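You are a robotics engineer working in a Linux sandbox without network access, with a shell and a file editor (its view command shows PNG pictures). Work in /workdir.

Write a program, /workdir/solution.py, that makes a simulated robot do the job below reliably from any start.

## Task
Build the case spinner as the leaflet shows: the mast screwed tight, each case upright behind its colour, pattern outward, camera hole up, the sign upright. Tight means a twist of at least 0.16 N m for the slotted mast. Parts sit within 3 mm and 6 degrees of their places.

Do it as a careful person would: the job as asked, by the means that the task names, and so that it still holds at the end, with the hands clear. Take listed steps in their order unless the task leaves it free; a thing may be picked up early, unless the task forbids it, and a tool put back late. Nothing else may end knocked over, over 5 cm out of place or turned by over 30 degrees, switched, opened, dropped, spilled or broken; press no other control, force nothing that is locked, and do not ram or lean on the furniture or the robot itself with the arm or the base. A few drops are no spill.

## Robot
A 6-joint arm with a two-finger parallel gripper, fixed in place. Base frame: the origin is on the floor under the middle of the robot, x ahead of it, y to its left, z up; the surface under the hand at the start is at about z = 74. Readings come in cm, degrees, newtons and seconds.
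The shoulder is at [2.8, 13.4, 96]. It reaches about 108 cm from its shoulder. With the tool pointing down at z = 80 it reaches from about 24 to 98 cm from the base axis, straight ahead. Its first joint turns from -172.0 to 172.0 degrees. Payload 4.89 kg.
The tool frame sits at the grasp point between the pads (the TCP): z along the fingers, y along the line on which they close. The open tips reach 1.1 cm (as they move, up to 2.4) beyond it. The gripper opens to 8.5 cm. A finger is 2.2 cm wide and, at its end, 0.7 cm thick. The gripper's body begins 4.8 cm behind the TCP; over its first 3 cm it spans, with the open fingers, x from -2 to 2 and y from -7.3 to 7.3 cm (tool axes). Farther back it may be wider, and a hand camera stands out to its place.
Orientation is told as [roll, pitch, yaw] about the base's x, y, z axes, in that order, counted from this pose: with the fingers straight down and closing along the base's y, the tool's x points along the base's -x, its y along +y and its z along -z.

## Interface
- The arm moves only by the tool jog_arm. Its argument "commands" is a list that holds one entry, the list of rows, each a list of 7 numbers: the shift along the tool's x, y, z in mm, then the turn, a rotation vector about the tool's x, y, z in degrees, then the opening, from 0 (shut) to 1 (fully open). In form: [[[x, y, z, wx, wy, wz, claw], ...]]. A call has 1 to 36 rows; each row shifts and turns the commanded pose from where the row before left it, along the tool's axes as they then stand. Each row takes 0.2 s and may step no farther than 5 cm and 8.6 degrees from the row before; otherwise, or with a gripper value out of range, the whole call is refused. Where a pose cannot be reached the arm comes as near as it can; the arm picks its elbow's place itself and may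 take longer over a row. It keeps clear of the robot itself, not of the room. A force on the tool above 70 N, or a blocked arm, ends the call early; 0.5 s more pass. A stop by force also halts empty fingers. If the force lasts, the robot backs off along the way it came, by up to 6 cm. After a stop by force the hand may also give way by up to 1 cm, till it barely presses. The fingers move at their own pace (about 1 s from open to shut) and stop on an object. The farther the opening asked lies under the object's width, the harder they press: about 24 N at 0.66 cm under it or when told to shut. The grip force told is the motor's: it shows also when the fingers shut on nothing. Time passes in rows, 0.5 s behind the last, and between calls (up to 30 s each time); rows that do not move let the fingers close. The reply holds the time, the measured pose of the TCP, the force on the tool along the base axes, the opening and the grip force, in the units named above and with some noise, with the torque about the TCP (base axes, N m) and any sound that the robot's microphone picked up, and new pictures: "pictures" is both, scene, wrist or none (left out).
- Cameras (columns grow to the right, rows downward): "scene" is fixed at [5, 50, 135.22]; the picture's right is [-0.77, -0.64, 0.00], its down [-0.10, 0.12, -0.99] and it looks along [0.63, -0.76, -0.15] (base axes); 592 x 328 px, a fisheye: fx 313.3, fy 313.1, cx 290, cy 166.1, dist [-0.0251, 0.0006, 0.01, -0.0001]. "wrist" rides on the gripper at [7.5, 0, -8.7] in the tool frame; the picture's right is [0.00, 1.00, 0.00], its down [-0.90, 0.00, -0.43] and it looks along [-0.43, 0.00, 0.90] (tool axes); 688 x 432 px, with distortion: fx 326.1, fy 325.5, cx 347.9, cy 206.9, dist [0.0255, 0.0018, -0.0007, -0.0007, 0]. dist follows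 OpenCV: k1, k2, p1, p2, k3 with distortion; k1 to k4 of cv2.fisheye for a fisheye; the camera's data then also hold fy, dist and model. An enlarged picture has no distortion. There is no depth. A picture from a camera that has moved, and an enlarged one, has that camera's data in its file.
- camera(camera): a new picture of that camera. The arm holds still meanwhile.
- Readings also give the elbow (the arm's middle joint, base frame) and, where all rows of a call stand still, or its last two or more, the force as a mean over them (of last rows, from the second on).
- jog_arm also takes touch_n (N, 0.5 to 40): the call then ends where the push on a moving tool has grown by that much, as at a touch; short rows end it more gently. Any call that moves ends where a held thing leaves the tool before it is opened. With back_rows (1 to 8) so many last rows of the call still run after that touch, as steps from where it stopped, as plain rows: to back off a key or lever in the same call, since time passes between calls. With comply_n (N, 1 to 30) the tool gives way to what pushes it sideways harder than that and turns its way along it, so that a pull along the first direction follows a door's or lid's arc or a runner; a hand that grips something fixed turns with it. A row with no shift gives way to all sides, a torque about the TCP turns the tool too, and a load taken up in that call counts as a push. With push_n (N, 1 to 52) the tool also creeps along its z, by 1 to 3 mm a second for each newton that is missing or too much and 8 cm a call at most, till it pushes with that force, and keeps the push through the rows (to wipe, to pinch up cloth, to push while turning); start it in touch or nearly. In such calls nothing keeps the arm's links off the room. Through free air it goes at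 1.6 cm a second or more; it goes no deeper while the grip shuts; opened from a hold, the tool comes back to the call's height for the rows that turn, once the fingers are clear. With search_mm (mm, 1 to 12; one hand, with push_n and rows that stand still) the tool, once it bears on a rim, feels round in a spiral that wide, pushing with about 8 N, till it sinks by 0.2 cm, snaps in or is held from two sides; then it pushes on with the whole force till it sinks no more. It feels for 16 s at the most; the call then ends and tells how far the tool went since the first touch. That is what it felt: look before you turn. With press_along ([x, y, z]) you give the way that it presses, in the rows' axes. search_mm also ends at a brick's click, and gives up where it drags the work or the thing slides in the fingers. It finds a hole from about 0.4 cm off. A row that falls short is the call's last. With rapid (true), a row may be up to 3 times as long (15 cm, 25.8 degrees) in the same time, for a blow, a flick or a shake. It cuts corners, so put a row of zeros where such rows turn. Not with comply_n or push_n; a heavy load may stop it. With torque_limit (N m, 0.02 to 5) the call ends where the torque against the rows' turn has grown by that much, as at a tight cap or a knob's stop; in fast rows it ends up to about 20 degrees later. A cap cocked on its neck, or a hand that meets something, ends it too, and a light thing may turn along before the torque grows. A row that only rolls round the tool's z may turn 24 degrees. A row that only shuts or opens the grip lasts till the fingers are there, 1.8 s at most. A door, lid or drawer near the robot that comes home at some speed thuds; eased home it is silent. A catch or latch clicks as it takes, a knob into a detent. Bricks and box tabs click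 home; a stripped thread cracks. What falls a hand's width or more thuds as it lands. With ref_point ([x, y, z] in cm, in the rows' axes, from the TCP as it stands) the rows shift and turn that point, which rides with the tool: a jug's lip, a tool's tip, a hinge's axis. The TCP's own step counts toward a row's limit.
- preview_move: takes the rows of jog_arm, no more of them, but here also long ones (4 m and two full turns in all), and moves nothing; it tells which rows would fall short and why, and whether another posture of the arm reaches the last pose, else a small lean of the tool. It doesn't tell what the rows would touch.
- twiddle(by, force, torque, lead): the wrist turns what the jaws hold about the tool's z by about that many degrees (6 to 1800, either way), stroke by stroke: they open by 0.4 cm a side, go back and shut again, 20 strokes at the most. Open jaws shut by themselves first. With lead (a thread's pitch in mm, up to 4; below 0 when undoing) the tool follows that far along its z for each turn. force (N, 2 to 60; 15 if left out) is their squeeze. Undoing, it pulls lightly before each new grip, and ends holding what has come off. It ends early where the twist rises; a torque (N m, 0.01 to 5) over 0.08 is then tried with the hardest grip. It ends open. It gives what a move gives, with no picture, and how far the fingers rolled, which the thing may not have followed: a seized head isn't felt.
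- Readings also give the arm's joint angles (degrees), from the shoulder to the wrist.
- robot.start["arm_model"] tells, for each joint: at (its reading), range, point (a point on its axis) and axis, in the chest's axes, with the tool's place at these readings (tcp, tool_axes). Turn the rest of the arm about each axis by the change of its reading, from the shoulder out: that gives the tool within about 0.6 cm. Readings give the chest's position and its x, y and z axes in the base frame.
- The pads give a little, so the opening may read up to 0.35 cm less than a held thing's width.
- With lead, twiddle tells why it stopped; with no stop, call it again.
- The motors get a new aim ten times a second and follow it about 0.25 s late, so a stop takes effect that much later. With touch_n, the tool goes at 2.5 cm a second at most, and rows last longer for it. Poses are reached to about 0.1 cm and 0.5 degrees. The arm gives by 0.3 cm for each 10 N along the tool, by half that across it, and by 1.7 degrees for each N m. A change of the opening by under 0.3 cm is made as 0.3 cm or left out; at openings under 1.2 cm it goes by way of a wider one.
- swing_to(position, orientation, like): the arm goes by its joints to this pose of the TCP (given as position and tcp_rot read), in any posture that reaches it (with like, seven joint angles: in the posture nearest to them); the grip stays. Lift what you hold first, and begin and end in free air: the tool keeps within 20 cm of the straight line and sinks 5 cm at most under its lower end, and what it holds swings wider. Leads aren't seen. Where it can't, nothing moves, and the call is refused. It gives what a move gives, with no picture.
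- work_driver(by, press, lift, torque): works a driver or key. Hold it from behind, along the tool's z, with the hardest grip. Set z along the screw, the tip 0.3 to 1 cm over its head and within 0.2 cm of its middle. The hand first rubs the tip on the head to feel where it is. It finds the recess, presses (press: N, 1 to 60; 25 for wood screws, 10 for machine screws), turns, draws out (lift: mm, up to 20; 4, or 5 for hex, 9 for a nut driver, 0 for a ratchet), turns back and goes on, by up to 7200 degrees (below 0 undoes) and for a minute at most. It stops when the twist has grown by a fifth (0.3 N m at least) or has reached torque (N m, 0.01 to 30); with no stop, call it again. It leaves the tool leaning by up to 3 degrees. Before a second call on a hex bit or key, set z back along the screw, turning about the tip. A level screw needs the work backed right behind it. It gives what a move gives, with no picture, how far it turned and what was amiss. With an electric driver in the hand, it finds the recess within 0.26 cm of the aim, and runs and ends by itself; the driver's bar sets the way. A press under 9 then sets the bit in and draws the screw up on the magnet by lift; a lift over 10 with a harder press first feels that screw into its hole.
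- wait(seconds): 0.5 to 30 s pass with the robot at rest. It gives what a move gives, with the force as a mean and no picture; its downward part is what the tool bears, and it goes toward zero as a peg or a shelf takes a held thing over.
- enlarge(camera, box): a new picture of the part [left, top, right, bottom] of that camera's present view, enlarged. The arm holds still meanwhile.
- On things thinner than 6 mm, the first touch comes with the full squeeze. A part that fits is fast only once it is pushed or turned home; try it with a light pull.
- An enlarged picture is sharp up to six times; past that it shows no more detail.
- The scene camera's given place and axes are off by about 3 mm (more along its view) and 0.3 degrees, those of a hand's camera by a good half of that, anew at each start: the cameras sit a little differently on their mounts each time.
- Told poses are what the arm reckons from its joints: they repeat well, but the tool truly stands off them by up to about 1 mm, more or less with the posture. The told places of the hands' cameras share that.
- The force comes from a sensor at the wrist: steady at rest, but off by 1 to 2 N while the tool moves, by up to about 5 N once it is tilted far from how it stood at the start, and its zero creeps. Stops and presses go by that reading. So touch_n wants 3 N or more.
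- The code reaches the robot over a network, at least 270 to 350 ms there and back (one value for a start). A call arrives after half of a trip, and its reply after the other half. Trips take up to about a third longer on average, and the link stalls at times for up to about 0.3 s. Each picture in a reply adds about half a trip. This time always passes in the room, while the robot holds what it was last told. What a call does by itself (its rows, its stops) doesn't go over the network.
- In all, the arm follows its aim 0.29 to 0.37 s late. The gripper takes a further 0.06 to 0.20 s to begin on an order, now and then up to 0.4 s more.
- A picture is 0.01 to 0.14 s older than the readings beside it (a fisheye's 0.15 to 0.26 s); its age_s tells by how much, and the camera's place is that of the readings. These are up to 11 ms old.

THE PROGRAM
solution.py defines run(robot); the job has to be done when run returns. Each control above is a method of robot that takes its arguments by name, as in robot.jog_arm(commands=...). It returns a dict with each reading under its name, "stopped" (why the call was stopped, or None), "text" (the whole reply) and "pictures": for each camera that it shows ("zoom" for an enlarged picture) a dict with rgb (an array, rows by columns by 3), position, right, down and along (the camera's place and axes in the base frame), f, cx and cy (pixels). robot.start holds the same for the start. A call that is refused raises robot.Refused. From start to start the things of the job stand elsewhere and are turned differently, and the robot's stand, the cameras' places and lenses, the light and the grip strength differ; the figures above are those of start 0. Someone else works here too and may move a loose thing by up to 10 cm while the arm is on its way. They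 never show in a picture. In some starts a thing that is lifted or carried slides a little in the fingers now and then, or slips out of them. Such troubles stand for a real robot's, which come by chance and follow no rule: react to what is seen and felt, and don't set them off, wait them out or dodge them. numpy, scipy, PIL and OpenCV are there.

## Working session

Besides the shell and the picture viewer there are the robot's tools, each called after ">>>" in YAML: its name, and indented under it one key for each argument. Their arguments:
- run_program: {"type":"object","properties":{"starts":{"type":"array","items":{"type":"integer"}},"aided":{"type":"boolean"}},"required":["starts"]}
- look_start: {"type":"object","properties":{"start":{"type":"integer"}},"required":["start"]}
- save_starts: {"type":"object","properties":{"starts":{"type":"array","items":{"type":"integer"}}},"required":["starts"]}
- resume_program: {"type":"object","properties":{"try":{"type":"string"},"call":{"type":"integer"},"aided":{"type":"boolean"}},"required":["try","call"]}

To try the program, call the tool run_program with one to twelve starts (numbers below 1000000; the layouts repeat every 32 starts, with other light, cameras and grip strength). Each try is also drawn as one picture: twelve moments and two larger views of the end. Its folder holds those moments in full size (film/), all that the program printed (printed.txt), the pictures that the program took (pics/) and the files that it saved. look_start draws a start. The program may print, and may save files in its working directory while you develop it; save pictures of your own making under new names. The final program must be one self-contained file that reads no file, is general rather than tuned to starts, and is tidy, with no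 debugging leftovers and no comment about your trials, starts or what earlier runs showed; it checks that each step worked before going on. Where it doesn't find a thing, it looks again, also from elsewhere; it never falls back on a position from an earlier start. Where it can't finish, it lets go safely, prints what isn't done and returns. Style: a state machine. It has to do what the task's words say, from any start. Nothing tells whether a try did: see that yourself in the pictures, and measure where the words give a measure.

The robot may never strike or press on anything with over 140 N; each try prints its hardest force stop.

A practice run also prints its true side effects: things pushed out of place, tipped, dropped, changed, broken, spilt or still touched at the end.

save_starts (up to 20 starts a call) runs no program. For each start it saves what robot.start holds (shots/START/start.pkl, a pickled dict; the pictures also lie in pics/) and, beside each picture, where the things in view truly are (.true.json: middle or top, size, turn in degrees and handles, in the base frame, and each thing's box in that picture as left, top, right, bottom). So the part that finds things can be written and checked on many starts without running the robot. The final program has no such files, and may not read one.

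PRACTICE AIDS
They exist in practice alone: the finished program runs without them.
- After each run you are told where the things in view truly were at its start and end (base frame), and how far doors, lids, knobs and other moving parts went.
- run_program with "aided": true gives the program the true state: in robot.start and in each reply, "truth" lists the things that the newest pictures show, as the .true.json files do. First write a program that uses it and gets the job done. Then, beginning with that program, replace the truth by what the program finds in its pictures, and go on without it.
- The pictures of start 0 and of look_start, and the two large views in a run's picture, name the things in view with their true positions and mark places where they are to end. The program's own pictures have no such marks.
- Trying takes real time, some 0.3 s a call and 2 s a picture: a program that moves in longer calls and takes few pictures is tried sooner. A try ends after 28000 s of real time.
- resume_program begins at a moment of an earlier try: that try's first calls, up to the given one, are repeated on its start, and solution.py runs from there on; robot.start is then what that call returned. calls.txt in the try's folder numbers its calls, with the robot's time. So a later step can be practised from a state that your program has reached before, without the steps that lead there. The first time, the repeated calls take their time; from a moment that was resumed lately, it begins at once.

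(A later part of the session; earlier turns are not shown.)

```bash
cd /workdir && cat src/30_hand.py src/40_sight.py
```

```text
# --------------------------------------------------------------------------
# The hand and the arm
# --------------------------------------------------------------------------

FULL_OPENING = 8.5
POINTING_DOWN = np.diag([-1.0, 1.0, -1.0])
WRIST_RANGE = 165.0


def tip_reach(width):
    """How far the finger tips stand beyond the TCP at an opening."""
    return math.sqrt(5.715 ** 2 - (width / 2 - 0.49) ** 2) - 3.2


def hand_links(width):
    """The links of both fingers as (one end, other end, radius, half width); the ends are (y, z) in the tool frame."""
    face, tip = width / 2, tip_reach(width)
    swing = math.asin(3.76 / 5.715) - math.asin((face - 0.49) / 5.715) - 0.12
    knuckle = (3.06 + 3.45 * math.cos(swing), -8.34 + 3.45 * math.sin(swing))
    inner, outer = (face + 0.78, tip - 4.49), (face + 2.57, tip - 5.0)
    links = [((face + 0.35, tip - 0.35), (face + 0.35, tip - 3.5), 0.35, 1.1),
             ((face + 0.9, tip - 1.0), (face + 0.9, tip - 4.0), 0.42, 0.85),
             (inner, outer, 0.6, 1.4), (outer, knuckle, 0.65, 1.35),
             (knuckle, (3.06, -8.34), 0.65, 0.7), (inner, (1.27, -7.7), 0.65, 1.85)]
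    return [((side * a[0], a[1]), (side * b[0], b[1]), radius, half) for side in (-1, 1) for a, b, radius, half in links]


@functools.lru_cache(maxsize=256)
def hand_balls(width):
    """Balls (x, y, z, radius) in the tool frame that fill the fingers, the hand's body, the camera and the wrist."""
    balls = []
    for a, b, radius, half in hand_links(width):
        spine = np.linspace(a, b, math.ceil(math.dist(a, b) / radius / 1.3) + 1)
        across = np.linspace(radius - half, half - radius, math.ceil(2 * (half - radius) / radius / 1.3) + 1)
        balls += [(x, y, z, radius) for y, z in spine for x in across]
    balls += [(0, y, -6.4, 1.6) for y in (-1.2, 0, 1.2)] + [(0, y, -8.4, 1.7) for y in (-2.6, -0.9, 0.9, 2.6)]
    balls += [(2.6 * math.cos(a), 2.6 * math.sin(a), -11.4, 1.25) for a in np.arange(12) * math.pi / 6]
    balls += [(0, 0, z, 3.9) for z in (-14, -16, -18, -21)] + [(0, 0, -25, 5.5)]
    balls += [(8.3, 0, -10, 2.0), (6, 0, -11.4, 0.8), (4.6, 0, -12, 0.8)]
    balls += [(-4.4, y, z, 1.3) for y in (-0.6, 0.6) for z in (-9.4, -11.2)]
    return np.array(balls)


def tool_pose(position, yaw, lean=(0.0, 0.0)):
    """The tool at a yaw, then leant from straight down by a level rotation vector."""
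    return shift(*position) @ turn(*lean) @ turn(z=yaw) @ pose(POINTING_DOWN)


class Kinematics:
    """The arm's joints for poses of the tool, in the posture with the elbow up and the wrist down."""

    def __init__(self, start):
        model = start['arm_model']
        points = np.array(model['point']) + start['chest position']
        tcp = np.array(model['tcp']) + start['chest position']
        across = np.array(model['axis'][1])
        shoulder, elbow, wrist = (p - across * ((p - points[0]) @ across) for p in points[[1, 3, 4]])
        bend, roll = np.array(model['axis'][5]), np.array(model['axis'][6])
        self.origin = shoulder
        self.upper, self.fore = math.dist(shoulder, elbow), math.dist(elbow, wrist)
        self.link = abs((points[6] - points[4]) @ bend)
        self.hand = abs((tcp - points[5]) @ roll)
        self.offset = (tcp - roll * self.hand - shoulder) @ across

    def solve(self, tools):
        """For each pose: its reserve of reach, the last joint's angle, and three points on the arm."""
        x_axis, z_axis = tools[:, :3, 0], tools[:, :3, 2]
        centre = tools[:, :3, 3] - self.hand * z_axis - self.origin
        flat = np.maximum(np.hypot(centre[:, 0], centre[:, 1]), self.offset + 1e-6)
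        first = np.arctan2(centre[:, 1], centre[:, 0]) - np.arcsin(self.offset / flat)
        out = np.stack([np.cos(first), np.sin(first), 0 * first], -1)
        across = np.cross(UP, out)
        sideways = (z_axis * across).sum(1)
        link = np.cross(unit(z_axis - across * sideways[:, None]), across)
        wrist = centre - self.offset * across - self.link * link
        span = np.linalg.norm(wrist, axis=1)
        last = np.degrees(np.arctan2(-(x_axis * np.cross(z_axis, link)).sum(1), -(x_axis * link).sum(1)))
        reserve = np.minimum.reduce([self.upper + self.fore - 0.7 - span, span - 22.0, flat - 24.0,
                                     40 * (0.94 - np.abs(sideways)), 20 * ((link * out).sum(1) - 0.1),
                                     WRIST_RANGE - np.abs(last)])
        joints = np.stack([wrist + 4.0 * across, wrist + self.offset * across, wrist - 6.0 * unit(wrist)], 1)
        return reserve, last, joints + self.origin

    def reserve(self, tool):
        return self.solve(tool[None])[0][0]

    def attitude(self, tool):
        """The tool's lean, and its yaw unwrapped so that the last joint stays in its range."""
        z_axis = tool[:3, 2]
        lean = unit(np.cross(-UP, z_axis)) * angle_between(-UP, z_axis)
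        yaw = heading(-(turn(*-lean) @ tool)[:3, 0])
        expected = heading(tool[:3, 3] - self.hand * z_axis - self.origin) - 12 - self.solve(tool[None])[1][0]
        return np.array([lean[0], lean[1], expected + wrap(yaw - expected)])

    def between(self, a, b, stride, swing):
        """Poses on the straight way from a to b, without a, at most a stride and a swing apart; it starts and ends gently."""
        first, last = self.attitude(a), self.attitude(b)
        count = math.ceil(max(math.dist(a[:3, 3], b[:3, 3]) / stride, np.linalg.norm(last - first) / swing))
        steps = [0.35, *[1.0] * max(0, count - 1), 0.5, 0.15] if count > 1 else [1.0]
        poses = []
        for share in np.cumsum(steps) / sum(steps):
            attitude = first + share * (last - first)
            poses.append(tool_pose(a[:3, 3] + share * (b[:3, 3] - a[:3, 3]), attitude[2], attitude[:2]))
        return poses


class Arm:
    """Moves the tool to poses in the base frame, and keeps the last readings."""

    def __init__(self, robot):
        self.robot = robot
        self.reading = robot.start
        self.kinematics = Kinematics(robot.start)
        self.offset = np.zeros(3)
        self.aim = self.tool
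        self.opening = FULL_OPENING

    @property
    def told(self):
        axes = Rotation.from_euler('xyz', self.reading['tcp_rot'], degrees=True).as_matrix()
        return pose(axes @ POINTING_DOWN, self.reading['position'])

    @property
    def tool(self):
        return shift(*self.offset) @ self.told

    @property
    def width(self):
        return self.reading['width']

    @property
    def force(self):
        return np.array(self.reading['wrist_force'])

    def agree_with(self, tool):
        """Counts further moves from where the camera's data put the tool."""
        self.offset = (tool - self.told)[:3, 3]
        self.aim = pose(self.aim[:3, :3], tool[:3, 3])

    def call(self, control, **arguments):
        """Runs a control that moves the tool by itself, and gives its reply's text."""
        self.reading = getattr(self.robot, control)(**arguments)
        self.aim = self.tool
        return self.reading['text']

    def run(self, poses, **options):
        """Goes through poses that lie a row apart; tells why it was stopped, if it was."""
        for first in range(0, len(poses), 36):
            batch, rows, begin = poses[first:first + 36], [], self.aim
            for before, after in zip([begin] + batch, batch):
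                step = inverse(before) @ after
                rows.append([*map(float, 10 * step[:3, 3]), *map(float, rotation_vector(step[:3, :3])),
                             min(1.0, self.opening / FULL_OPENING)])
            self.reading = self.robot.jog_arm(commands=[rows], pictures='none', **options)
            self.aim, text = batch[-1], self.reading['text']
            if "row's line" in text:
                way = unit(self.aim[:3, 3] - begin[:3, 3])
                self.aim = shift(*way * ((self.tool - self.aim)[:3, 3] @ way)) @ self.aim
            distance, angle = gap(self.aim, self.tool)
            is_free = np.linalg.norm(self.force) < 5
            if 'the measured one' in text or distance > 1.5 or (is_free and (distance > 0.45 or angle > 1.2)):
                self.aim = self.tool
            if self.reading['stopped'] or 'stopped in row' in text or 'out of reach' in text:
                return self.reading['stopped'] or text
        return None

    def move(self, *waypoints, stride=4.0, swing=8.0, **options):
        poses, last = [], self.aim
        for waypoint in waypoints:
            if max(gap(last, waypoint)) > 1e-3:
                poses += self.kinematics.between(last, waypoint, stride, swing) + [waypoint]
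            last = waypoint
        return self.run(poses[:-1], **options)

    def feel(self, *waypoints, force, stride=0.4):
        """Goes through poses, but no farther than a touch; tells whether it was stopped."""
        return self.move(*waypoints, stride=stride, swing=2.0, touch_n=force) is not None

    def press_down(self, force, search):
        """Feels round for a hole, at most so many mm off, and pushes what is held down into it."""
        row = [0.0] * 6 + [self.opening / FULL_OPENING]
        self.call('jog_arm', commands=[[row] * 3], pictures='none', push_n=force, search_mm=search,
                  press_along=(-self.aim[2, :3]).tolist())

    def set_opening(self, width):
        if width != self.opening:
            self.opening = width
            self.run([self.aim])


# --------------------------------------------------------------------------
# Seeing
# --------------------------------------------------------------------------

# Hue range, and the chroma at which a pixel begins to count, both taken against the mat's colour.
HUES = {'blue': (80, 135, 0.2), 'green': (-168, -120, 0.17), 'orange': (-70, -16, 0.5), 'pink': (-5, 35, 0.26),
        'purple': (2, 56, 0.2), 'wood': (-58, -25, 0.22), 'yellow': (-85, -51, 0.33)}


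def log_colours(rgb):
    """Red and blue against green, and the brightness, as logarithms."""
    levels = np.log(rgb + 4.0)
    return levels[..., 0] - levels[..., 1], levels[..., 2] - levels[..., 1], levels.max(-1)


def sample(image, pixels):
    pixels = pixels.astype(np.float32)
    return cv2.remap(image, pixels[..., 0], pixels[..., 1], cv2.INTER_LINEAR, borderMode=cv2.BORDER_CONSTANT)


def told_place(picture):
    axes = np.array([picture['right'], picture['down'], picture['along']]).T
    return pose(Rotation.from_matrix(axes).as_matrix(), picture['position'])


class Camera:
    """The hand camera: its told place on the tool, how far it truly sits off that, and the mat's colour in it."""

    def __init__(self, picture, tool):
        self.mount = inverse(tool) @ told_place(picture)
        self.error = np.eye(4)
        self.tint = None

    def learn_tint(self, view):
        """Takes the commonest dull colour on the table in front of the robot for the mat's."""
        spots = np.mgrid[45:95, -30:50, TABLE_TOP:TABLE_TOP + 1].reshape(3, -1).T
        pixels = view.project(spots)
        red, blue, _ = log_colours(sample(view.rgb, pixels[None, view.shows(pixels)])[0])
        counts, reds, blues = np.histogram2d(red, blue, 30, [(-0.3, 0.1), (-0.3, 0.2)])
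        i, j = np.unravel_index(cv2.blur(counts, (3, 3)).argmax(), counts.shape)
        alike = np.hypot(red - reds[i:i + 2].mean(), blue - blues[j:j + 2].mean()) < 0.04
        self.tint = np.median(red[alike]), np.median(blue[alike])

    def learn_mount(self, views):
        """Parts the told place on the tool from the steady offset between the arm's and the camera's readings."""
        terms = np.vstack([np.hstack([view.reading[:3, :3], np.eye(3)]) for view in views])
        offsets = np.hstack([(view.told - view.reading)[:3, 3] for view in views])
        turns = Rotation.from_matrix([view.reading[:3, :3].T @ view.told[:3, :3] for view in views])
        self.mount = pose(turns.mean().as_matrix(), np.linalg.lstsq(terms, offsets, rcond=None)[0][:3])


class View:
    """One picture of the hand camera."""

    def __init__(self, picture, camera, reading, width):
        self.camera, self.reading, self.told = camera, reading, told_place(picture)
        self.rgb = cv2.GaussianBlur(picture['rgb'].astype(np.float32), (0, 0), 0.6)
        self.focal = np.array([picture['f'], picture.get('fy', picture['f'])])
        self.centre = np.array([picture['cx'], picture['cy']])
        self.bulge = picture.get('dist', np.zeros(4))[:4]
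        self.maps = {}
        clear = np.zeros(self.rgb.shape[:2], np.uint8)
        clear[2:int(0.955 * len(clear)), 2:-2] = 1
        fingers = hand_balls(round(min(FULL_OPENING, width), 1))
        fingers = fingers[(fingers[:, 2] > -9) & (fingers[:, 0] < 3)]
        centres = carry(self.tool, fingers[:, :3])
        depths = carry(inverse(self.eye), centres)[:, 2]
        for pixel, depth, radius in zip(self.project(centres), depths, fingers[:, 3]):
            if depth > 2:
                cv2.circle(clear, tuple(map(int, pixel)), int(self.focal[0] * (radius + 0.27) / depth), 0, -1)
        self.clear = clear

    @property
    def eye(self):
        return self.told @ self.camera.error

    @property
    def tool(self):
        return self.told @ inverse(self.camera.mount)

    def project(self, points):
        local = carry(inverse(self.eye), points)
        flat = np.clip(local[..., :2] / np.maximum(local[..., 2:], 1e-3), -4, 4)
        x, y = flat[..., 0], flat[..., 1]
        k1, k2, p1, p2 = self.bulge
        square = x * x + y * y
        gain = 1 + square * (k1 + k2 * square) + 2 * (p1 * y + p2 * x)
        return np.stack([x * gain + p2 * square, y * gain + p1 * square], -1) * self.focal + self.centre

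    def shows(self, pixels):
        """Which pixels lie in the picture and are not covered by the fingers."""
        height, width = self.clear.shape
        return self.clear[np.clip(pixels[..., 1], 0, height - 1).astype(int),
                          np.clip(pixels[..., 0], 0, width - 1).astype(int)] > 0

    def paint(self, name):
        """How much each pixel looks like a paint, from 0 to 1."""
        if not self.maps:
            red, blue, light = log_colours(cv2.GaussianBlur(self.rgb, (0, 0), 0.6))
            red, blue = red - self.camera.tint[0], blue - self.camera.tint[1]
            chroma = np.hypot(red, blue)
            on_mat = light[(chroma < 0.03) & (self.clear > 0)]
            light = light - (np.percentile(on_mat, 60) if len(on_mat) > 2000 else np.percentile(light, 55))
            self.maps = {'hue': np.degrees(np.arctan2(blue, red)), 'chroma': chroma, 'light': light,
                         'grey': 0.77 * red + 0.64 * blue, 'warm': 0.64 * red - 0.77 * blue}
        if name not in self.maps:
            self.maps[name] = self.likeness(name, *(self.maps[key] for key in ('hue', 'chroma', 'light', 'grey', 'warm')))
        return self.maps[name]

    @staticmethod
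    def likeness(name, hue, chroma, light, grey, warm):
        if name in HUES:
            low, high, least = HUES[name]
< truncated lines 306-336 >
...s[is_first], solid.paint
    return depths, paints


def outline(thing, view, others):
    """Points on the visible outlines of a thing's painted solids, with outward normals in the picture and paints."""
    eye = view.eye
    points, tangents, paints = [], [], []
    for solid in thing.kind.looks(thing.pose):
        corners = carry(thing.pose, solid.points)
        if solid.paint is None or ((corners - eye[:3, 3]) @ eye[:3, 2]).min() < 2:
            continue
        local = carry(inverse(eye), corners)
        flat = local[:, :2] / local[:, 2:] * view.focal
        loop = cv2.convexHull(flat.astype(np.float32), returnPoints=False)[:, 0]
        after = np.roll(loop, -1)
        lengths = np.linalg.norm(flat[after] - flat[loop], axis=1)
        ends = np.cumsum(lengths)
        marks = np.arange(1.0, ends[-1], max(3.0, ends[-1] / 110))
        side = np.searchsorted(ends, marks)
        steps = (corners[after] - corners[loop])[side]
        points.append(corners[after][side] - steps * ((ends[side] - marks) / lengths[side])[:, None])
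        tangents.append(unit(steps))
        paints += [solid.paint] * len(marks)
    if not paints:
        return np.zeros((0, 3)), np.zeros((0, 2)), np.array([], object)
    points, tangents, paints = np.vstack(points), np.vstack(tangents), np.array(paints, object)
    pixels = view.project(points)
    along = unit(view.project(points + 0.02 * tangents) - pixels)
    normals = np.stack([along[:, 1], -along[:, 0]], -1)
    keep = view.shows(pixels + 3 * normals) & view.shows(pixels - 3 * normals)
    points, tangents, normals, paints = points[keep], tangents[keep], normals[keep], paints[keep]
    reach = np.linalg.norm(points - eye[:3, 3], axis=1)
    rays = (points - eye[:3, 3]) / reach[:, None]
    outward = unit(np.cross(tangents, rays)) / view.focal[0]
    depths, met = first_hits([thing, *others], eye[:3, 3], unit(np.vstack([rays + k * outward for k in (-1.0, 0.3, 2.5)])))
    (inner, _, outer), (inner_paint, near_paint, outer_paint) = np.split(depths, 3), np.split(met, 3)
    keep = ((inner_paint == paints) & (inner > reach - 2 * thing.kind.radius)
            & (near_paint != paints) & (outer_paint != paints) & (outer > reach - 0.5))
    return points[keep], normals[keep], paints[keep]


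def find_edges(view, pixels, normals, paints, radius):
    """Along each normal: the offset of the likeliest border of the paint, and how clear it is from 0 to 1."""
    offsets = np.arange(-radius - 3, radius + 4)
    lines = pixels[:, None] + offsets[None, :, None] * normals[:, None]
    aside = normals[:, None, ::-1] * (1, -1)
    colours = sum(sample(view.rgb, lines + step * aside) for step in (-1, 0, 1)) / 3
    likeness = np.zeros(lines.shape[:2])
    for paint in set(paints):
        likeness[paints == paint] = sample(view.paint(paint), lines[paints == paint])
    slope = np.linalg.norm(colours[:, 4:-2] - colours[:, 2:-4], axis=-1)
    contrast = slope / (colours[:, 3:-3].mean(-1) + 25)
    inside = np.maximum(likeness[:, 1:-5], likeness[:, 2:-4])
    outside = np.minimum(likeness[:, 5:-1], likeness[:, 6:])
    border = np.where((paints == 'metal')[:, None], 0.25 + 0.5 * inside, (0.2 + 0.8 * inside) * (1 - 0.9 * outside))
    clarity = ramp(contrast, 0.03, 0.16) * border
    clarity[:, 1:-1] *= (slope[:, 1:-1] >= slope[:, :-2]) & (slope[:, 1:-1] >= slope[:, 2:])
    clarity[:, [0, -1]] = 0
    clarity *= view.shows(lines[:, 3:-3])
    appeal = clarity * np.sqrt(np.minimum(contrast, 0.6)) * np.exp(-0.7 * (offsets[3:-3] / radius) ** 2)
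    rows, best = np.arange(len(pixels)), np.clip(appeal.argmax(1), 1, 2 * radius - 1)
    before, peak, after = (slope[rows, best + step] for step in (-1, 0, 1))
    return best - radius + np.clip(0.5 * (after - before) / (2 * peak - before - after + 1e-6), -0.5, 0.5), clarity[rows, best]


class Match:
    """The outline of a thing in one view, paired with the edges found near it."""

    def __init__(self, thing, view, others, reach):
        self.thing, self.view = thing, view
        points, self.normals, paints = outline(thing, view, others)
        self.points = carry(inverse(thing.pose), points)
        self.scale = view.focal[0] / max(5.0, math.dist(thing.middle, view.eye[:3, 3]))
        self.radius = int(np.clip(reach * self.scale, 3, 30))
        self.edges, self.clarity = view.project(points), np.zeros(len(points))
        if len(points):
            offsets, self.clarity = find_edges(view, self.edges, self.normals, paints, self.radius)
            self.edges = self.edges + offsets[:, None] * self.normals

    def misses(self):
        return ((self.edges - self.view.project(carry(self.thing.pose, self.points))) * self.normals).sum(1)

    def hits(self):
        return ramp(self.clarity, 0.12, 0.35) * ramp(-np.abs(self.misses()), -1.4 - 0.05 * self.scale, -0.7)

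    def equations(self, slack):
        """Weighted misses, and how they change as the thing and as the camera is shifted and turned."""
        eye, points, misses = self.view.eye, carry(self.thing.pose, self.points), self.misses()
        local = carry(inverse(eye), points)
        pull = np.c_[self.normals, -(self.normals * local[:, :2]).sum(1) / local[:, 2]] * self.view.focal[0] / local[:, 2:]
        in_room = pull @ eye[:3, :3].T
        by_thing = np.c_[in_room, np.radians(np.cross(points - self.thing.middle, in_room))]
        by_camera = -np.c_[pull, np.radians(np.cross(local, pull))]
        weights = np.sqrt(self.clarity * min(1.0, 40 / len(points))) / (1 + (misses / max(0.8, slack * self.radius)) ** 2)
        return misses * weights, by_thing * weights[:, None], by_camera * weights[:, None]


def stiffness_of(thing, spread, frame):
    """How firmly a thing's middle is tied to its pose, if that may be off by a spread of shifts and turns in a frame."""
    frame = shift(*thing.middle) if frame is None else frame
    into_frame = np.kron(np.eye(2), frame[:3, :3].T)
    into_frame[:3, 3:] = frame[:3, :3].T @ np.radians(np.cross(np.eye(3), frame[:3, 3] - thing.middle)).T
    stiffness = into_frame.T @ np.diag(1 / np.square(spread)) @ into_frame
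    if thing.kind.period == 0:
        stiffness[3:, 3:] += 1e4 * np.outer(thing.pose[:3, 2], thing.pose[:3, 2])
    return stiffness


def adjust(things, views, others, spread, frame=None, reaches=(1.2, 0.6, 0.3, 0.15), camera=None):
    """Moves things, and a camera if one is given, until their outlines lie on the edges in the views."""
    stiffness = [stiffness_of(thing, spread, frame) for thing in things]
    if camera:
        stiffness.append(np.diag(1 / np.square([0.2, 0.2, 0.4, 0.25, 0.25, 0.25])))
    prior = block_diag(*stiffness)
    moved, matches = np.zeros(len(prior)), []
    for reach in reaches:
        matches = [Match(thing, view, [other for other in others if other is not thing], reach)
                   for thing in things for view in views]
        matches = [match for match in matches if len(match.points) >= 4]
        for slack in (1.0, 0.5, 0.25):
            normal, right = prior.copy(), -prior @ moved
            for match in matches:
                misses, by_thing, by_camera = match.equations(slack)
                terms, first = np.zeros((len(misses), len(prior))), 6 * things.index(match.thing)
                terms[:, first:first + 6] = by_thing
                if camera:
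                    terms[:, -6:] = by_camera
                normal += terms.T @ terms
                right += terms.T @ misses
            step = np.linalg.solve(normal, right)
            moved += step
            for thing, six in zip(things, step.reshape(-1, 6)):
                thing.pose = shift(*thing.middle) @ screw(six) @ shift(*-thing.middle) @ thing.pose
            if camera:
                camera.error = camera.error @ screw(step[-6:])
    return matches


class Fit:
    """A thing fitted to views, and how well they bear it out: as a whole, and with its four sides counting alike."""

    def __init__(self, thing, views, others, spread, **options):
        self.thing = Thing(thing.kind, thing.pose)
        matches = adjust([self.thing], views, [other for other in others if other is not thing], spread, **options)
        self.pose = self.thing.pose
        hits = np.hstack([[], *(match.hits() for match in matches)])
        sides = np.hstack([[], *(np.arctan2(*match.normals.T) for match in matches)])
        sides = np.round(sides / (math.pi / 2)) % 4
        self.count = len(hits)
        self.support = hits.sum() / (self.count + 8)
        self.all_round = np.mean([(hits[sides == side].sum() + 1) / ((sides == side).sum() + 2) for side in range(4)])


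class Marks:
    """The edges along a flat part as the camera sees it edge-on between the fingers; they tell how it has slid since."""

    def __init__(self, kind, grip, view):
        angles = np.radians(np.arange(-15, 75, 0.12))
        eye, rays = (grip @ view.camera.mount)[:3, 3], np.c_[-np.sin(angles), 0 * angles, np.cos(angles)] @ grip[:3, :3].T
        depths = first_hits([Thing(kind, np.eye(4))], eye, rays)[0]
        self.points = eye + depths[np.isfinite(depths), None] * rays[np.isfinite(depths)]
        self.weights = sample(self.edges(view), view.project(carry(view.tool @ inverse(grip), self.points))[None])[0]
        self.weights -= self.weights.mean()

    @staticmethod
    def edges(view):
        band = cv2.blur(view.rgb, (5, 1))
        slope = np.linalg.norm(np.gradient(band, axis=0), axis=-1)
        edges = ramp(2 * slope / (band.mean(-1) + 25), 0.04, 0.2).astype(np.float32)
        edges[int(0.955 * len(edges)):] = 0
        return edges

    def scores(self, poses, view):
        points = self.points @ poses[:, :3, :3].transpose(0, 2, 1) + poses[:, None, :3, 3]
        return sample(self.edges(view), view.project(points)) @ self.weights / (self.weights @ self.weights + 1)

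    def slid_pose(self, grip, view):
        """The part's pose if it has slid down or swung about the tool's y axis; otherwise None."""
        down = unit(view.tool[2, :3] * (-1, 0, -1))
        moves = np.array(list(itertools.product(np.arange(-0.5, 3, 0.05), np.arange(-12, 12.1, 0.5))))
        poses = np.array([view.tool @ shift(*drop * down) @ turn(y=swing) @ inverse(grip) for drop, swing in moves])
        scores = self.scores(poses, view)
        is_firm = (np.abs(moves) < (0.12, 1.2)).all(1)
        return poses[scores.argmax()] if scores.max() > scores[is_firm].max() + 0.2 else None


class Hull:
    """How well the views agree that a paint fills the space over an area of the table."""
    PITCH = 0.5

    def __init__(self, views, low, high, floor, screens):
        self.views, self.layers = views, {}
        self.open = [view.clear.astype(np.float32) for view in views]
        for (view, mask), thing in itertools.product(zip(views, self.open), screens):
            for solid in thing.kind.solids:
                corners = carry(thing.pose, solid.points)
                if carry(inverse(view.eye), corners)[:, 2].min() > 2:
                    cv2.fillConvexPoly(mask, cv2.convexHull(view.project(corners).round().astype(np.int32)), 0)
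        x, y = np.mgrid[low[0]:high[0]:self.PITCH, low[1]:high[1]:self.PITCH]
        self.ground = np.stack([x, y, floor(x, y)], -1)

    def layer(self, paint, height):
        key = paint, round(height, 1)
        if key not in self.layers:
            total, count = 0.0, 0.0
            for view, mask in zip(self.views, self.open):
                pixels = view.project(self.ground + height * UP)
                shown = sample(mask, pixels)
                total, count = total + shown * sample(view.paint(paint), pixels), count + shown
            self.layers[key] = ((total / np.maximum(count, 1)) ** 2).astype(np.float32)
        return self.layers[key]

    def scores(self, kind, placed):
        """For each spot: how well the part, placed over it like this, fills the hull and ends where that ends."""
        painted = [solid for solid in kind.looks(placed) if solid.paint]
        heights = carry(placed, np.vstack([solid.points for solid in painted]))[:, 2]
        low, high = heights.min(), heights.max()
        levels = [high - 0.1] if high - low < 1.3 else np.linspace(low + 0.4, high - 0.15, min(5, 2 + int((high - low) / 3)))
        size = math.ceil((kind.radius + 1.5) / self.PITCH)
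        x, y = np.mgrid[-size:size + 1, -size:size + 1] * self.PITCH
        total, count = 0.0, 0
        for level in levels:
            spots = carry(inverse(placed), np.stack([x, y, 0 * x + level], -1))
            paints = np.full(x.shape, None)
            for solid in painted:
                paints[(spots @ solid.planes[:, :3].T + solid.planes[:, 3]).max(-1) < 0.18] = solid.paint
            for paint in set(paints.flat) - {None}:
                inside = (paints == paint).astype(np.uint8)
                rim = cv2.dilate(inside, np.ones((7, 7), np.uint8)) - cv2.dilate(inside, np.ones((3, 3), np.uint8))
                weight = 0.3 if paint == 'metal' else 1.0
                template = weight * (inside / inside.sum() - 0.8 * rim / rim.sum())
                total = total + cv2.filter2D(self.layer(paint, level), -1, template, borderType=cv2.BORDER_CONSTANT)
                count += weight
        return total / count

    def guesses(self, kind, rest, most):
        """The likeliest poses of a part that rests in a given way."""
        found = []
        for yaw in np.arange(0, max(kind.period, 1) if rest == 'upright' else 360, min(15.0, 90 / kind.radius)):
            scores = self.scores(kind, turn(z=yaw) @ kind.rests[rest])
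            is_peak = (scores >= cv2.dilate(scores, np.ones((9, 9), np.uint8))) & (scores > 0.15)
            found += [(score, yaw, spot) for score, spot in zip(scores[is_peak], self.ground[is_peak])]
        kept = []
        for score, yaw, spot in sorted(found, key=lambda guess: -guess[0]):
            if len(kept) < most and not any(abs(wrap(yaw - y)) < 50 and math.dist(spot, s) < 3.5 for y, s in kept):
                kept.append((yaw, spot))
        return [shift(*spot) @ turn(z=yaw) @ kind.rests[rest] for yaw, spot in kept]


def slot_heading(views, top):
    """The direction of the slot across the mast's top: along it the brightness changes least."""
    along, across = np.mgrid[-1:1:41j, -0.9:0.9:73j]
    headings = np.arange(0, 180, 0.5)
    strengths = np.zeros(len(headings))
    for view in views:
        light = np.log(view.rgb.mean(-1) + 10)
        for i, angle in enumerate(headings):
            profile = sample(light, view.project(carry(top @ turn(z=angle), np.stack([along, across, 0 * along], -1)))).mean(0)
            strengths[i] += np.square(np.diff(profile)).sum()
    best = headings[strengths.argmax()]
    offsets = wrap(2 * (headings - best)) / 2
    weights = np.maximum(strengths - 0.7 * strengths.max(), 0) * (np.abs(offsets) < 20)
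    if strengths.max() < 3 * np.median(strengths):
        raise Trouble("the mast's slot cannot be made out")
    return best + weights @ offsets / weights.sum()
```

```bash
cd /workdir && sed -n 108,152p src/40_sight.py; cat src/50_world.py src/60_plan.py | cut -c1-200 | head -330
```

```text
        if name not in self.maps:
            self.maps[name] = self.likeness(name, *(self.maps[key] for key in ('hue', 'chroma', 'light', 'grey', 'warm')))
        return self.maps[name]

    @staticmethod
    def likeness(name, hue, chroma, light, grey, warm):
        if name in HUES:
            low, high, least = HUES[name]
            return ramp(hue, low - 4, low + 4) * ramp(-hue, -high - 4, -high + 4) * ramp(chroma, least, least + 0.15)
        dull = ramp(-chroma, -0.32, -0.22)
        if name == 'mat':
            return ramp(-chroma, -0.08, -0.04) * ramp(light, -1.2, -0.8)
        if name == 'white':
            return dull * ramp(light, -0.05, 0.25) * np.maximum(ramp(chroma, 0.03, 0.07), ramp(light, 0.25, 0.35))
        if name == 'paper':
            return dull * ramp(chroma, 0.05, 0.09) * ramp(light, -1.1, -0.8)
        if name == 'metal':
            return dull * np.maximum(ramp(np.abs(light), 0.12, 0.35), ramp(chroma, 0.03, 0.07))
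        neutral = ramp(grey, 0.04, 0.09) * ramp(-np.abs(warm), -0.14, -0.07) * ramp(-light, -0.2, 0.05)
        return dull * np.maximum(neutral, ramp(-light, 0.9, 1.3))


def first_hits(things, eye, rays):
    """For each ray: how far it goes, and the paint that it meets."""
    depths, paints = np.full(len(rays), np.inf), np.full(len(rays), None)

    def passing(centre, radius, directions):
        return centre @ centre - np.maximum(directions @ centre, 0) ** 2 < radius ** 2

    for thing in things:
        if not passing(thing.middle - eye, thing.kind.radius, rays).any():
            continue
        local_eye, local_rays = carry(inverse(thing.pose), eye), rays @ thing.pose[:3, :3]
        for solid in thing.kind.looks(thing.pose):
            near = np.flatnonzero(passing(solid.centre - local_eye, solid.radius, local_rays))
            if len(near):
                entries = solid.entry(local_eye, local_rays[near])
                is_first = entries < depths[near]
                depths[near[is_first]], paints[near[is_first]] = entries[is_first], solid.paint
    return depths, paints


def outline(thing, view, others):
    """Points on the visible outlines of a thing's painted solids, with outward normals in the picture and paints."""
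    eye = view.eye


# --------------------------------------------------------------------------
# What is known of the table
# --------------------------------------------------------------------------

# How far a pose may be off, in shift and turn:
GUESSED = (1.5, 1.5, 0.6, 5.0, 5.0, 15.0)
LEVEL = (1.0, 1.0, 0.02, 0.1, 0.1, 10.0)        # standing flat on what is under it
SEATED = (0.3, 0.3, 0.5, 3.0, 3.0, 3.0)
BUILT_IN = (0.15, 0.15, 0.02, 0.2, 0.2, 1.5)
ON_THE_POST = (0.3, 0.3, 0.02, 0.1, 0.1, 10.0)
AT_HAND = (0.3, 0.3, 0.03, 0.2, 0.2, 1.5)       # just seen from near by
GRIPPED = (0.15, 0.06, 0.04, 1.0, 0.5, 1.0)     # along the tool's axes
SLID = (0.8, 0.06, 0.8, 1.0, 8.0, 1.0)
WELL_SEEN = 0.5


class World:
    """The things that were found, and the means to find them."""

    def __init__(self, things=()):
        self.things = list(things)

    def every(self, kind):
        return [thing for thing in self.things if thing.kind is kind and not thing.is_lost]

    def the(self, kind):
        if not self.every(kind):
            raise Trouble(f'the {kind.name} is not in sight')
        return self.every(kind)[0]

    def loose(self, kind):
        return [thing for thing in self.every(kind) if thing.base is None]

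    def missing(self):
        return [kind for kind, count in NEEDED.items() if len(self.every(kind)) < count]

    def move(self, thing, where):
        """Gives a thing a new pose; what is built in on it goes along."""
        for rider in self.things:
            if rider.base is thing:
                self.move(rider, where @ inverse(thing.pose) @ rider.pose)
        thing.pose = where

    def floor(self, x, y, below=math.inf):
        """The height of what a thing would rest on, of the flat things that begin below some height."""
        height = np.full(np.shape(x), TABLE_TOP)
        for kind, top in ((MAT, MAT_THICKNESS), (FOOT, FOOT_TOP), (DISC, DISC_PLATE)):
            for thing in [thing for thing in self.every(kind) if thing.pose[2, 3] < below]:
                local = carry(inverse(thing.pose), np.stack([x, y, 0 * x + thing.pose[2, 3]], -1))
                local[..., 2] = kind.solids[0].centre[2]
                height = np.where(kind.solids[0].distance(local) < 0, np.maximum(height, thing.pose[2, 3] + top), height)
        return height

    def grounded(self, thing, spared):
        """The same thing as it would lie flat on what is under it."""
        flat = thing.levelled()
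        lowest = carry(flat.pose, flat.kind.corners)[:, 2].min()
        under = World([other for other in self.things if other is not spared])
        return Thing(thing.kind, shift(z=under.floor(*flat.middle[:2], lowest + 0.6) - lowest) @ flat.pose)

    def rack_for(self, thing):
        """The rack that an upright case or sign must be standing in, unless that is known already."""
        place = carry(thing.pose, UP) - UP
        if (thing.kind.rack is None or thing.rest != 'upright' or place[2] > TABLE_TOP + 2
                or any(math.dist(rack.pose[:3, 3], place) < 4 for rack in self.every(thing.kind.rack))):
            return []
        return [Thing(thing.kind.rack, shift(*place) @ turn(z=heading(thing.pose[:3, 0])))]

    def fit(self, thing, views, spread, spared=None, **options):
        others = [other for other in self.things if not other.is_lost and other is not spared and other.kind is not MAT]
        return Fit(thing, views, others + self.rack_for(thing), spread, **options)

    def follow(self, thing, views, spread, **options):
        """Brings a thing's pose up to date; tells whether the views show it near where it was."""
        fit = self.fit(thing, views, spread, **options)
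        if fit.support >= WELL_SEEN:
            self.move(thing, fit.pose)
        return fit.support >= WELL_SEEN

    def follow_spinner(self, views):
        """Brings the foot, with all that is built on it, and the disc's turn up to date; tells whether they are seen."""
        foot = self.the(FOOT)
        top = next((disc for disc in self.every(DISC) if disc.base), foot)
        fit = self.fit(top, views, ON_THE_POST, reaches=(0.8, 0.4, 0.2, 0.12))
        if fit.support < WELL_SEEN + 0.15:
            hull = Hull(views, top.middle - 14, top.middle + 14, lambda x, y: 0 * x + top.pose[2, 3], [])
            fits = [self.fit(Thing(top.kind, guess), views, ON_THE_POST, top) for guess in hull.guesses(top.kind, 'upright', 2)]
            fit = max([fit] + [other for other in fits if other.support > fit.support + 0.1], key=lambda fit: fit.support)
        if fit.support >= WELL_SEEN:
            self.move(foot, shift(*(fit.pose - top.pose)[:2, 3]) @ foot.pose)
            self.move(top, top.pose @ turn(z=heading((inverse(top.pose) @ fit.pose)[:3, 0])))
        return fit.support >= WELL_SEEN

    def settle(self, thing, views, spared=None, **options):
        """Fits a guess to views; one that all but rests flat on what is under it is taken to do so."""
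        spared = spared or thing
        fit = self.fit(thing, views, GUESSED, spared, **options)
        flat = self.grounded(fit.thing, spared)
        if ((thing.kind.rack and thing.rest == 'upright') or gap(flat.pose, fit.pose)[1] > 25
                or math.dist(flat.middle, fit.thing.middle) > 1.2):
            return fit
        level = self.fit(flat, views, LEVEL, spared, reaches=(0.8, 0.4, 0.2))
        return level if level.support > fit.support - (0.2 if thing.kind is MAST else 0.13) else fit

    def recognise(self, thing, views):
        """Fits a thing anew; a holder looks much the same when it is turned over, so it is tried each way round."""
        guesses = thing.flips() if thing.kind is HOLDER else [thing]
        return max((self.settle(guess, views, thing) for guess in guesses), key=lambda fit: fit.support)

    def is_taken(self, thing):
        """Tells whether another part is known to be in this one's place."""
        body = carry(thing.pose, thing.kind.body)
        return any((other.distance(body) < 0.05).mean() > (0.12 if other.kind is thing.kind else 0.45)
                   for kind in NEEDED for other in self.every(kind) if math.dist(other.middle, thing.middle) < 20)

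    def search(self, kind, views, low, high, least=WELL_SEEN):
        """Adds the things of a kind that are missing and that the views show over an area."""
        wanted = NEEDED.get(kind, 1) - len(self.every(kind))
        screens = [thing for thing in self.things if thing.kind not in (MAT, FOOT, DISC) and not thing.is_lost]
        hull = Hull(views, low, high, self.floor, screens)
        fits = []
        for rest in kind.rests:
            guesses = hull.guesses(kind, rest, 3 + (3 if rest == 'upright' else 1) * wanted)
            fits += [self.settle(Thing(kind, guess), views, reaches=(1.5, 0.8, 0.4, 0.2)) for guess in guesses]
            if wanted == 1 and any(fit.support > 0.8 and not self.is_taken(fit.thing) for fit in fits):
                break
        for _ in range(wanted):
            fits = [fit for fit in fits if fit.support > least - 0.15 and not self.is_taken(fit.thing)]
            fits = [self.settle(fit.thing, views, reaches=(0.5, 0.2)) for fit in fits]
            best = max(fits, key=lambda fit: fit.support, default=None)
            if best is None or best.support < least:
                break
            fits.remove(best)
            self.add(self.right_way_round(best.thing, views) if kind.rack is CASE_RACK else self.recognise(best.thing, views).thing)

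    def right_way_round(self, case, views):
        """Of the poses of a case that have the same outline, the one with the camera hole where it is seen."""
        def cover(thing):
            pixels = [(view, view.project(carry(thing.pose, CAMERA_HOLE))) for view in views]
            paints = [sample(view.paint(thing.kind.solids[0].paint), at[None])[0][view.shows(at)] for view, at in pixels]
            return np.hstack([1.0, *paints]).mean()

        return self.settle(min(case.flips(), key=cover), views, reaches=(0.5, 0.2)).thing

    def add(self, thing):
        lost = [other for other in self.things if other.kind is thing.kind and other.is_lost]
        if lost:
            self.things.remove(min(lost, key=lambda other: math.dist(other.middle, thing.middle)))
        self.things += [thing] + self.rack_for(thing)

    def search_table(self, kinds, views):
        """Searches the mat and the table round it; twice, since a part that is found explains what it hides."""
        middle = self.the(MAT).middle[:2]
        for kind in kinds * 2:
            if kind in self.missing():
                self.search(kind, views, middle - (27, 56), middle + (19.5, 56))

    def find_peg(self, views):
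        """Adds the peg that the mast stands on or has fallen from."""
        for mast in self.every(MAST):
            if mast.rest == 'upright':
                self.things.append(Thing(MAST_PEG, mast.pose))
            else:
                self.search(MAST_PEG, views, mast.middle[:2] - 9, mast.middle[:2] + 9)

    def is_gone(self, thing, views):
        """Tells whether views should show a thing plainly and do not."""
        views = [view for view in views if math.dist(thing.middle, view.eye[:3, 3]) < 50
                 and view.shows(view.project(carry(thing.pose, thing.kind.corners))).mean() > 0.8]
        fit = self.fit(thing, views, SEATED, reaches=(0.5, 0.25))
        return fit.count > 30 and fit.support < 0.25

    def check_loose_things(self, views):
        for thing in [thing for kind in NEEDED if kind is not FOOT for thing in self.loose(kind)]:
            thing.is_lost = self.is_gone(thing, views)


# --------------------------------------------------------------------------
# Planning
# --------------------------------------------------------------------------

X_AXIS, Y_AXIS = np.eye(3)[:2]
PAD_HALF = 1.1
APPROACH, LIFT, RETREAT = 10.0, 5.0, 6.0
SAG = 2.3       # how far a part may slide down in the fingers unseen
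AMPLE = 2.6


class Grasp:
    """A way to hold a part: the tool's pose in the part's frame, and the opening on it and on the way to it."""

    def __init__(self, tip, way, closing, width, room, cost, can_build=True):
        self.tool = pose(np.array([np.cross(closing, way), closing, way]).T, tip - way * tip_reach(width))
        self.width, self.opening, self.cost, self.can_build = width, width + room, cost, can_build


def slanted(lean, down=-UP):
    """The fingers' direction, leant from one that points down at the part toward the part's x axis."""
    return down * math.cos(math.radians(lean)) + X_AXIS * math.sin(math.radians(lean))


def corner_drop(lean):
    """How far a leaning finger's corner lies under the middle of its tip."""
    return PAD_HALF * abs(math.sin(math.radians(lean)))


def round_grasps(width, height):
    return [Grasp(height * UP, -UP, turn(z=yaw)[:3, 1], width, room, 0.0)
            for yaw in range(0, 360, 15) for room in (2.4, 1.3)]


def mast_grasps():
    grasps = round_grasps(3.2, MAST_HEIGHT - 3.3)
    for lean, height, side in itertools.product((35, 45, 55, 75, 90, 105, 120), (3.7, 5, 6.5, 8, 9.5, 11), (-1, 1)):
        tip = np.array([1.05 - corner_drop(90 - lean), 0, height])
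        grasps.append(Grasp(tip, slanted(lean), side * Y_AXIS, 1.6, 2.0, 0.1 * abs(height - 8), can_build=False))
    return grasps


def holder_grasps():
    grasps = []
    for x, lean, side in itertools.product((0, -2, 2, -2.7, 2.7, -3.3, 3.3), range(-60, 61, 15), (-1, 1)):
        cost = 0.05 * abs(x) + (0.4 if x * side > 0 else 0.0)
        for room in (2.0, 1.2):
            if abs(lean) <= 30:
                tip = np.array([x, 0.795, HOLDER_FRONT + 0.35 + corner_drop(lean)])
                grasps.append(Grasp(tip, slanted(lean), side * Y_AXIS, 0.3, room, cost))
            if abs(x) < 3 or abs(lean) <= 15:
                tip = np.array([x, 0, 0.7 + corner_drop(lean)])
                grasps.append(Grasp(tip, slanted(lean), side * Y_AXIS, 1.89, room, cost + 0.3))
    lying = ((Y_AXIS, HOLDER_FRONT, (0.45, 0.0)), (-Y_AXIS, HOLDER_HEIGHT, (0.65, 0.0)))
    for (down, width, depths), lean, x, side in itertools.product(lying, (0, 20, 35, 45, 55), (0.5, 2.0), (-1, 1)):
        for depth, room, end in itertools.product(depths, (2.0, 1.2), (-1, 1)):
            tip = np.array([-end * x, 0, width / 2]) + down * (depth - corner_drop(lean))
            grasps.append(Grasp(tip, slanted(end * lean, down), side * UP, width, room, 1.0 - depth, can_build=False))
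    return grasps


def case_grasps():
    """A hollow case sits firmly only by a top corner; the camera is put outside that, to see down the edge."""
    return [Grasp(np.array([3.25 * side, 0, CASE_HEIGHT - 1.1]) + depth * slanted(lean), slanted(lean), -side * Y_AXIS, 1.14, room, 2.2 - depth)
            for side in (-1, 1) for lean in range(-40, 41, 10) for depth in (2.2, 1.3) for room in (2.0, 1.3)]


def sign_grasps():
    return [Grasp(np.array([x, 0, SIGN_HEIGHT - 3.4 + corner_drop(lean)]), slanted(lean), side * Y_AXIS, 0.4, room, 0.15 * abs(x))
            for x in (0, -2, 2, -3.5, 3.5) for lean in range(-30, 31, 15) for side in (-1, 1) for room in (2.0, 1.2)]


GRASPS = {RING: round_grasps(4.8, 0.2), COLLAR: round_grasps(3.0, 0.2), DISC: round_grasps(3.4, 0.7),
          MAST: mast_grasps(), HOLDER: holder_grasps(), SIGN: sign_grasps(), **{case: case_grasps() for case in CASES.values()}}
LEAFLET = Kind('leaflet', [box((0, 15), (-27, 27), (0, 34))])
SHELF = Kind('shelf', [box((0, 30), (-80, 80), (0, 30))])


def way_off(tools):
    """The way in which the open hand leaves a part: up, or backward if it leans far."""
    return np.where(tools[..., 2:3, 2] > -0.84, -tools[..., :3, 2], UP)


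def set_down_rise(thing):
    return 3.5 if thing.kind.rack else 2.0


class Plan:
    """How a thing is held, where it goes, and from how far above it is lowered there."""

    def __init__(self, thing, grasp, goal, rise, cost):
        self.thing, self.goal, self.rise, self.cost = thing, goal, rise, cost
        self.chosen, self.grasp = grasp, copy.copy(grasp)   # the second follows how the thing truly sits in the hand


class Planner:
    """Finds grasps, places to set things down, places to look from, and ways that touch nothing."""

    def __init__(self, world, kinematics):
        self.world, self.kinematics = world, kinematics
        self.random = np.random.default_rng(1)
        self.failures = collections.Counter()   # of grasps

    def obstacles(self, spared=None):
        """The things, and the room behind and above the mat that the leaflet and the shelf may take up."""
        things = [thing for thing in self.world.things if thing is not spared]
        for mat in self.world.every(MAT):
            things += [Thing(LEAFLET, shift(*mat.pose[:3, 3]) @ shift(19.3) @ turn(y=35)), Thing(SHELF, shift(*mat.pose[:3, 3]) @ shift(18, 0, 64))]
        return things

    def balls(self, tools, width, load=None):
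        """The hand, the wrist's joints and the points of a load, slid or not, as balls for each pose of the tool."""
        balls = hand_balls(round(width, 1))
        if load is not None:
            balls = np.vstack([balls, np.c_[load, np.zeros(len(load))], np.c_[load, np.zeros(len(load))]])
        centres = balls[:, :3] @ tools[:, :3, :3].transpose(0, 2, 1) + tools[:, None, :3, 3]
        if load is not None:
            centres[:, -len(load):, 2] -= SAG
        return np.concatenate([centres, self.kinematics.solve(tools)[2]], 1), np.r_[balls[:, 3], 6.0, 6.0, 6.0]

    def clearances(self, tools, width, obstacles, load=None):
        """For the table and each obstacle, and for each pose of the tool: the gap, up to an ample one."""
        centres, radii = self.balls(np.array(tools), width, load)
        gaps = np.full((1 + len(obstacles), len(tools)), AMPLE)
        gaps[0] = np.minimum(AMPLE, (centres[..., 2] - radii).min(1) - TABLE_TOP)
        by_axis = np.ascontiguousarray(centres.transpose(2, 0, 1))
        lows, highs = by_axis - radii - AMPLE, by_axis + radii + AMPLE
        low, high = lows.min((1, 2)), highs.max((1, 2))
        for row, thing in zip(gaps[1:], obstacles):
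            middle, extent = thing.middle, np.abs(thing.pose[:3, :3]) @ thing.kind.half
            if (low < middle + extent).all() and (high > middle - extent).all():
                tool, ball = np.nonzero(((lows < (middle + extent)[:, None, None]) & (highs > (middle - extent)[:, None, None])).all(0))
                if len(tool):
                    np.minimum.at(row, tool, thing.distance(centres[tool, ball]) - radii[ball])
        return gaps

    def tightness(self, grasp, where, thing, way_out):
        """A cost for how near the hand comes to things, holding a part at a pose and leaving it open; infinite for a touch."""
        tool, others = where @ grasp.tool, self.obstacles(thing)
        shut = self.clearances([shift(z=rise) @ tool for rise in (0, 2, LIFT)], grasp.width, others).min(1)
        if shut.min() < 0.08:
            return math.inf
        leaving = [shift(*way_out * distance) @ tool for distance in (0, 1.2, 2.5, 4, 6, 8, APPROACH)]
        opened = self.clearances(leaving, grasp.opening, others + [Thing(thing.kind, where)]).min(1)
        gaps = np.minimum(np.r_[shut, AMPLE], opened)
        return math.inf if gaps.min() < 0.08 else 3 * np.square(np.maximum(0.9 - gaps, 0)).sum()

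    def strain(self, tools, offsets):
        """A cost for each pose that grows with lean and near the end of the reach; infinite if it or a pose off it is beyond."""
        reserve, last, _ = self.kinematics.solve(tools)
        for offset in offsets:
```

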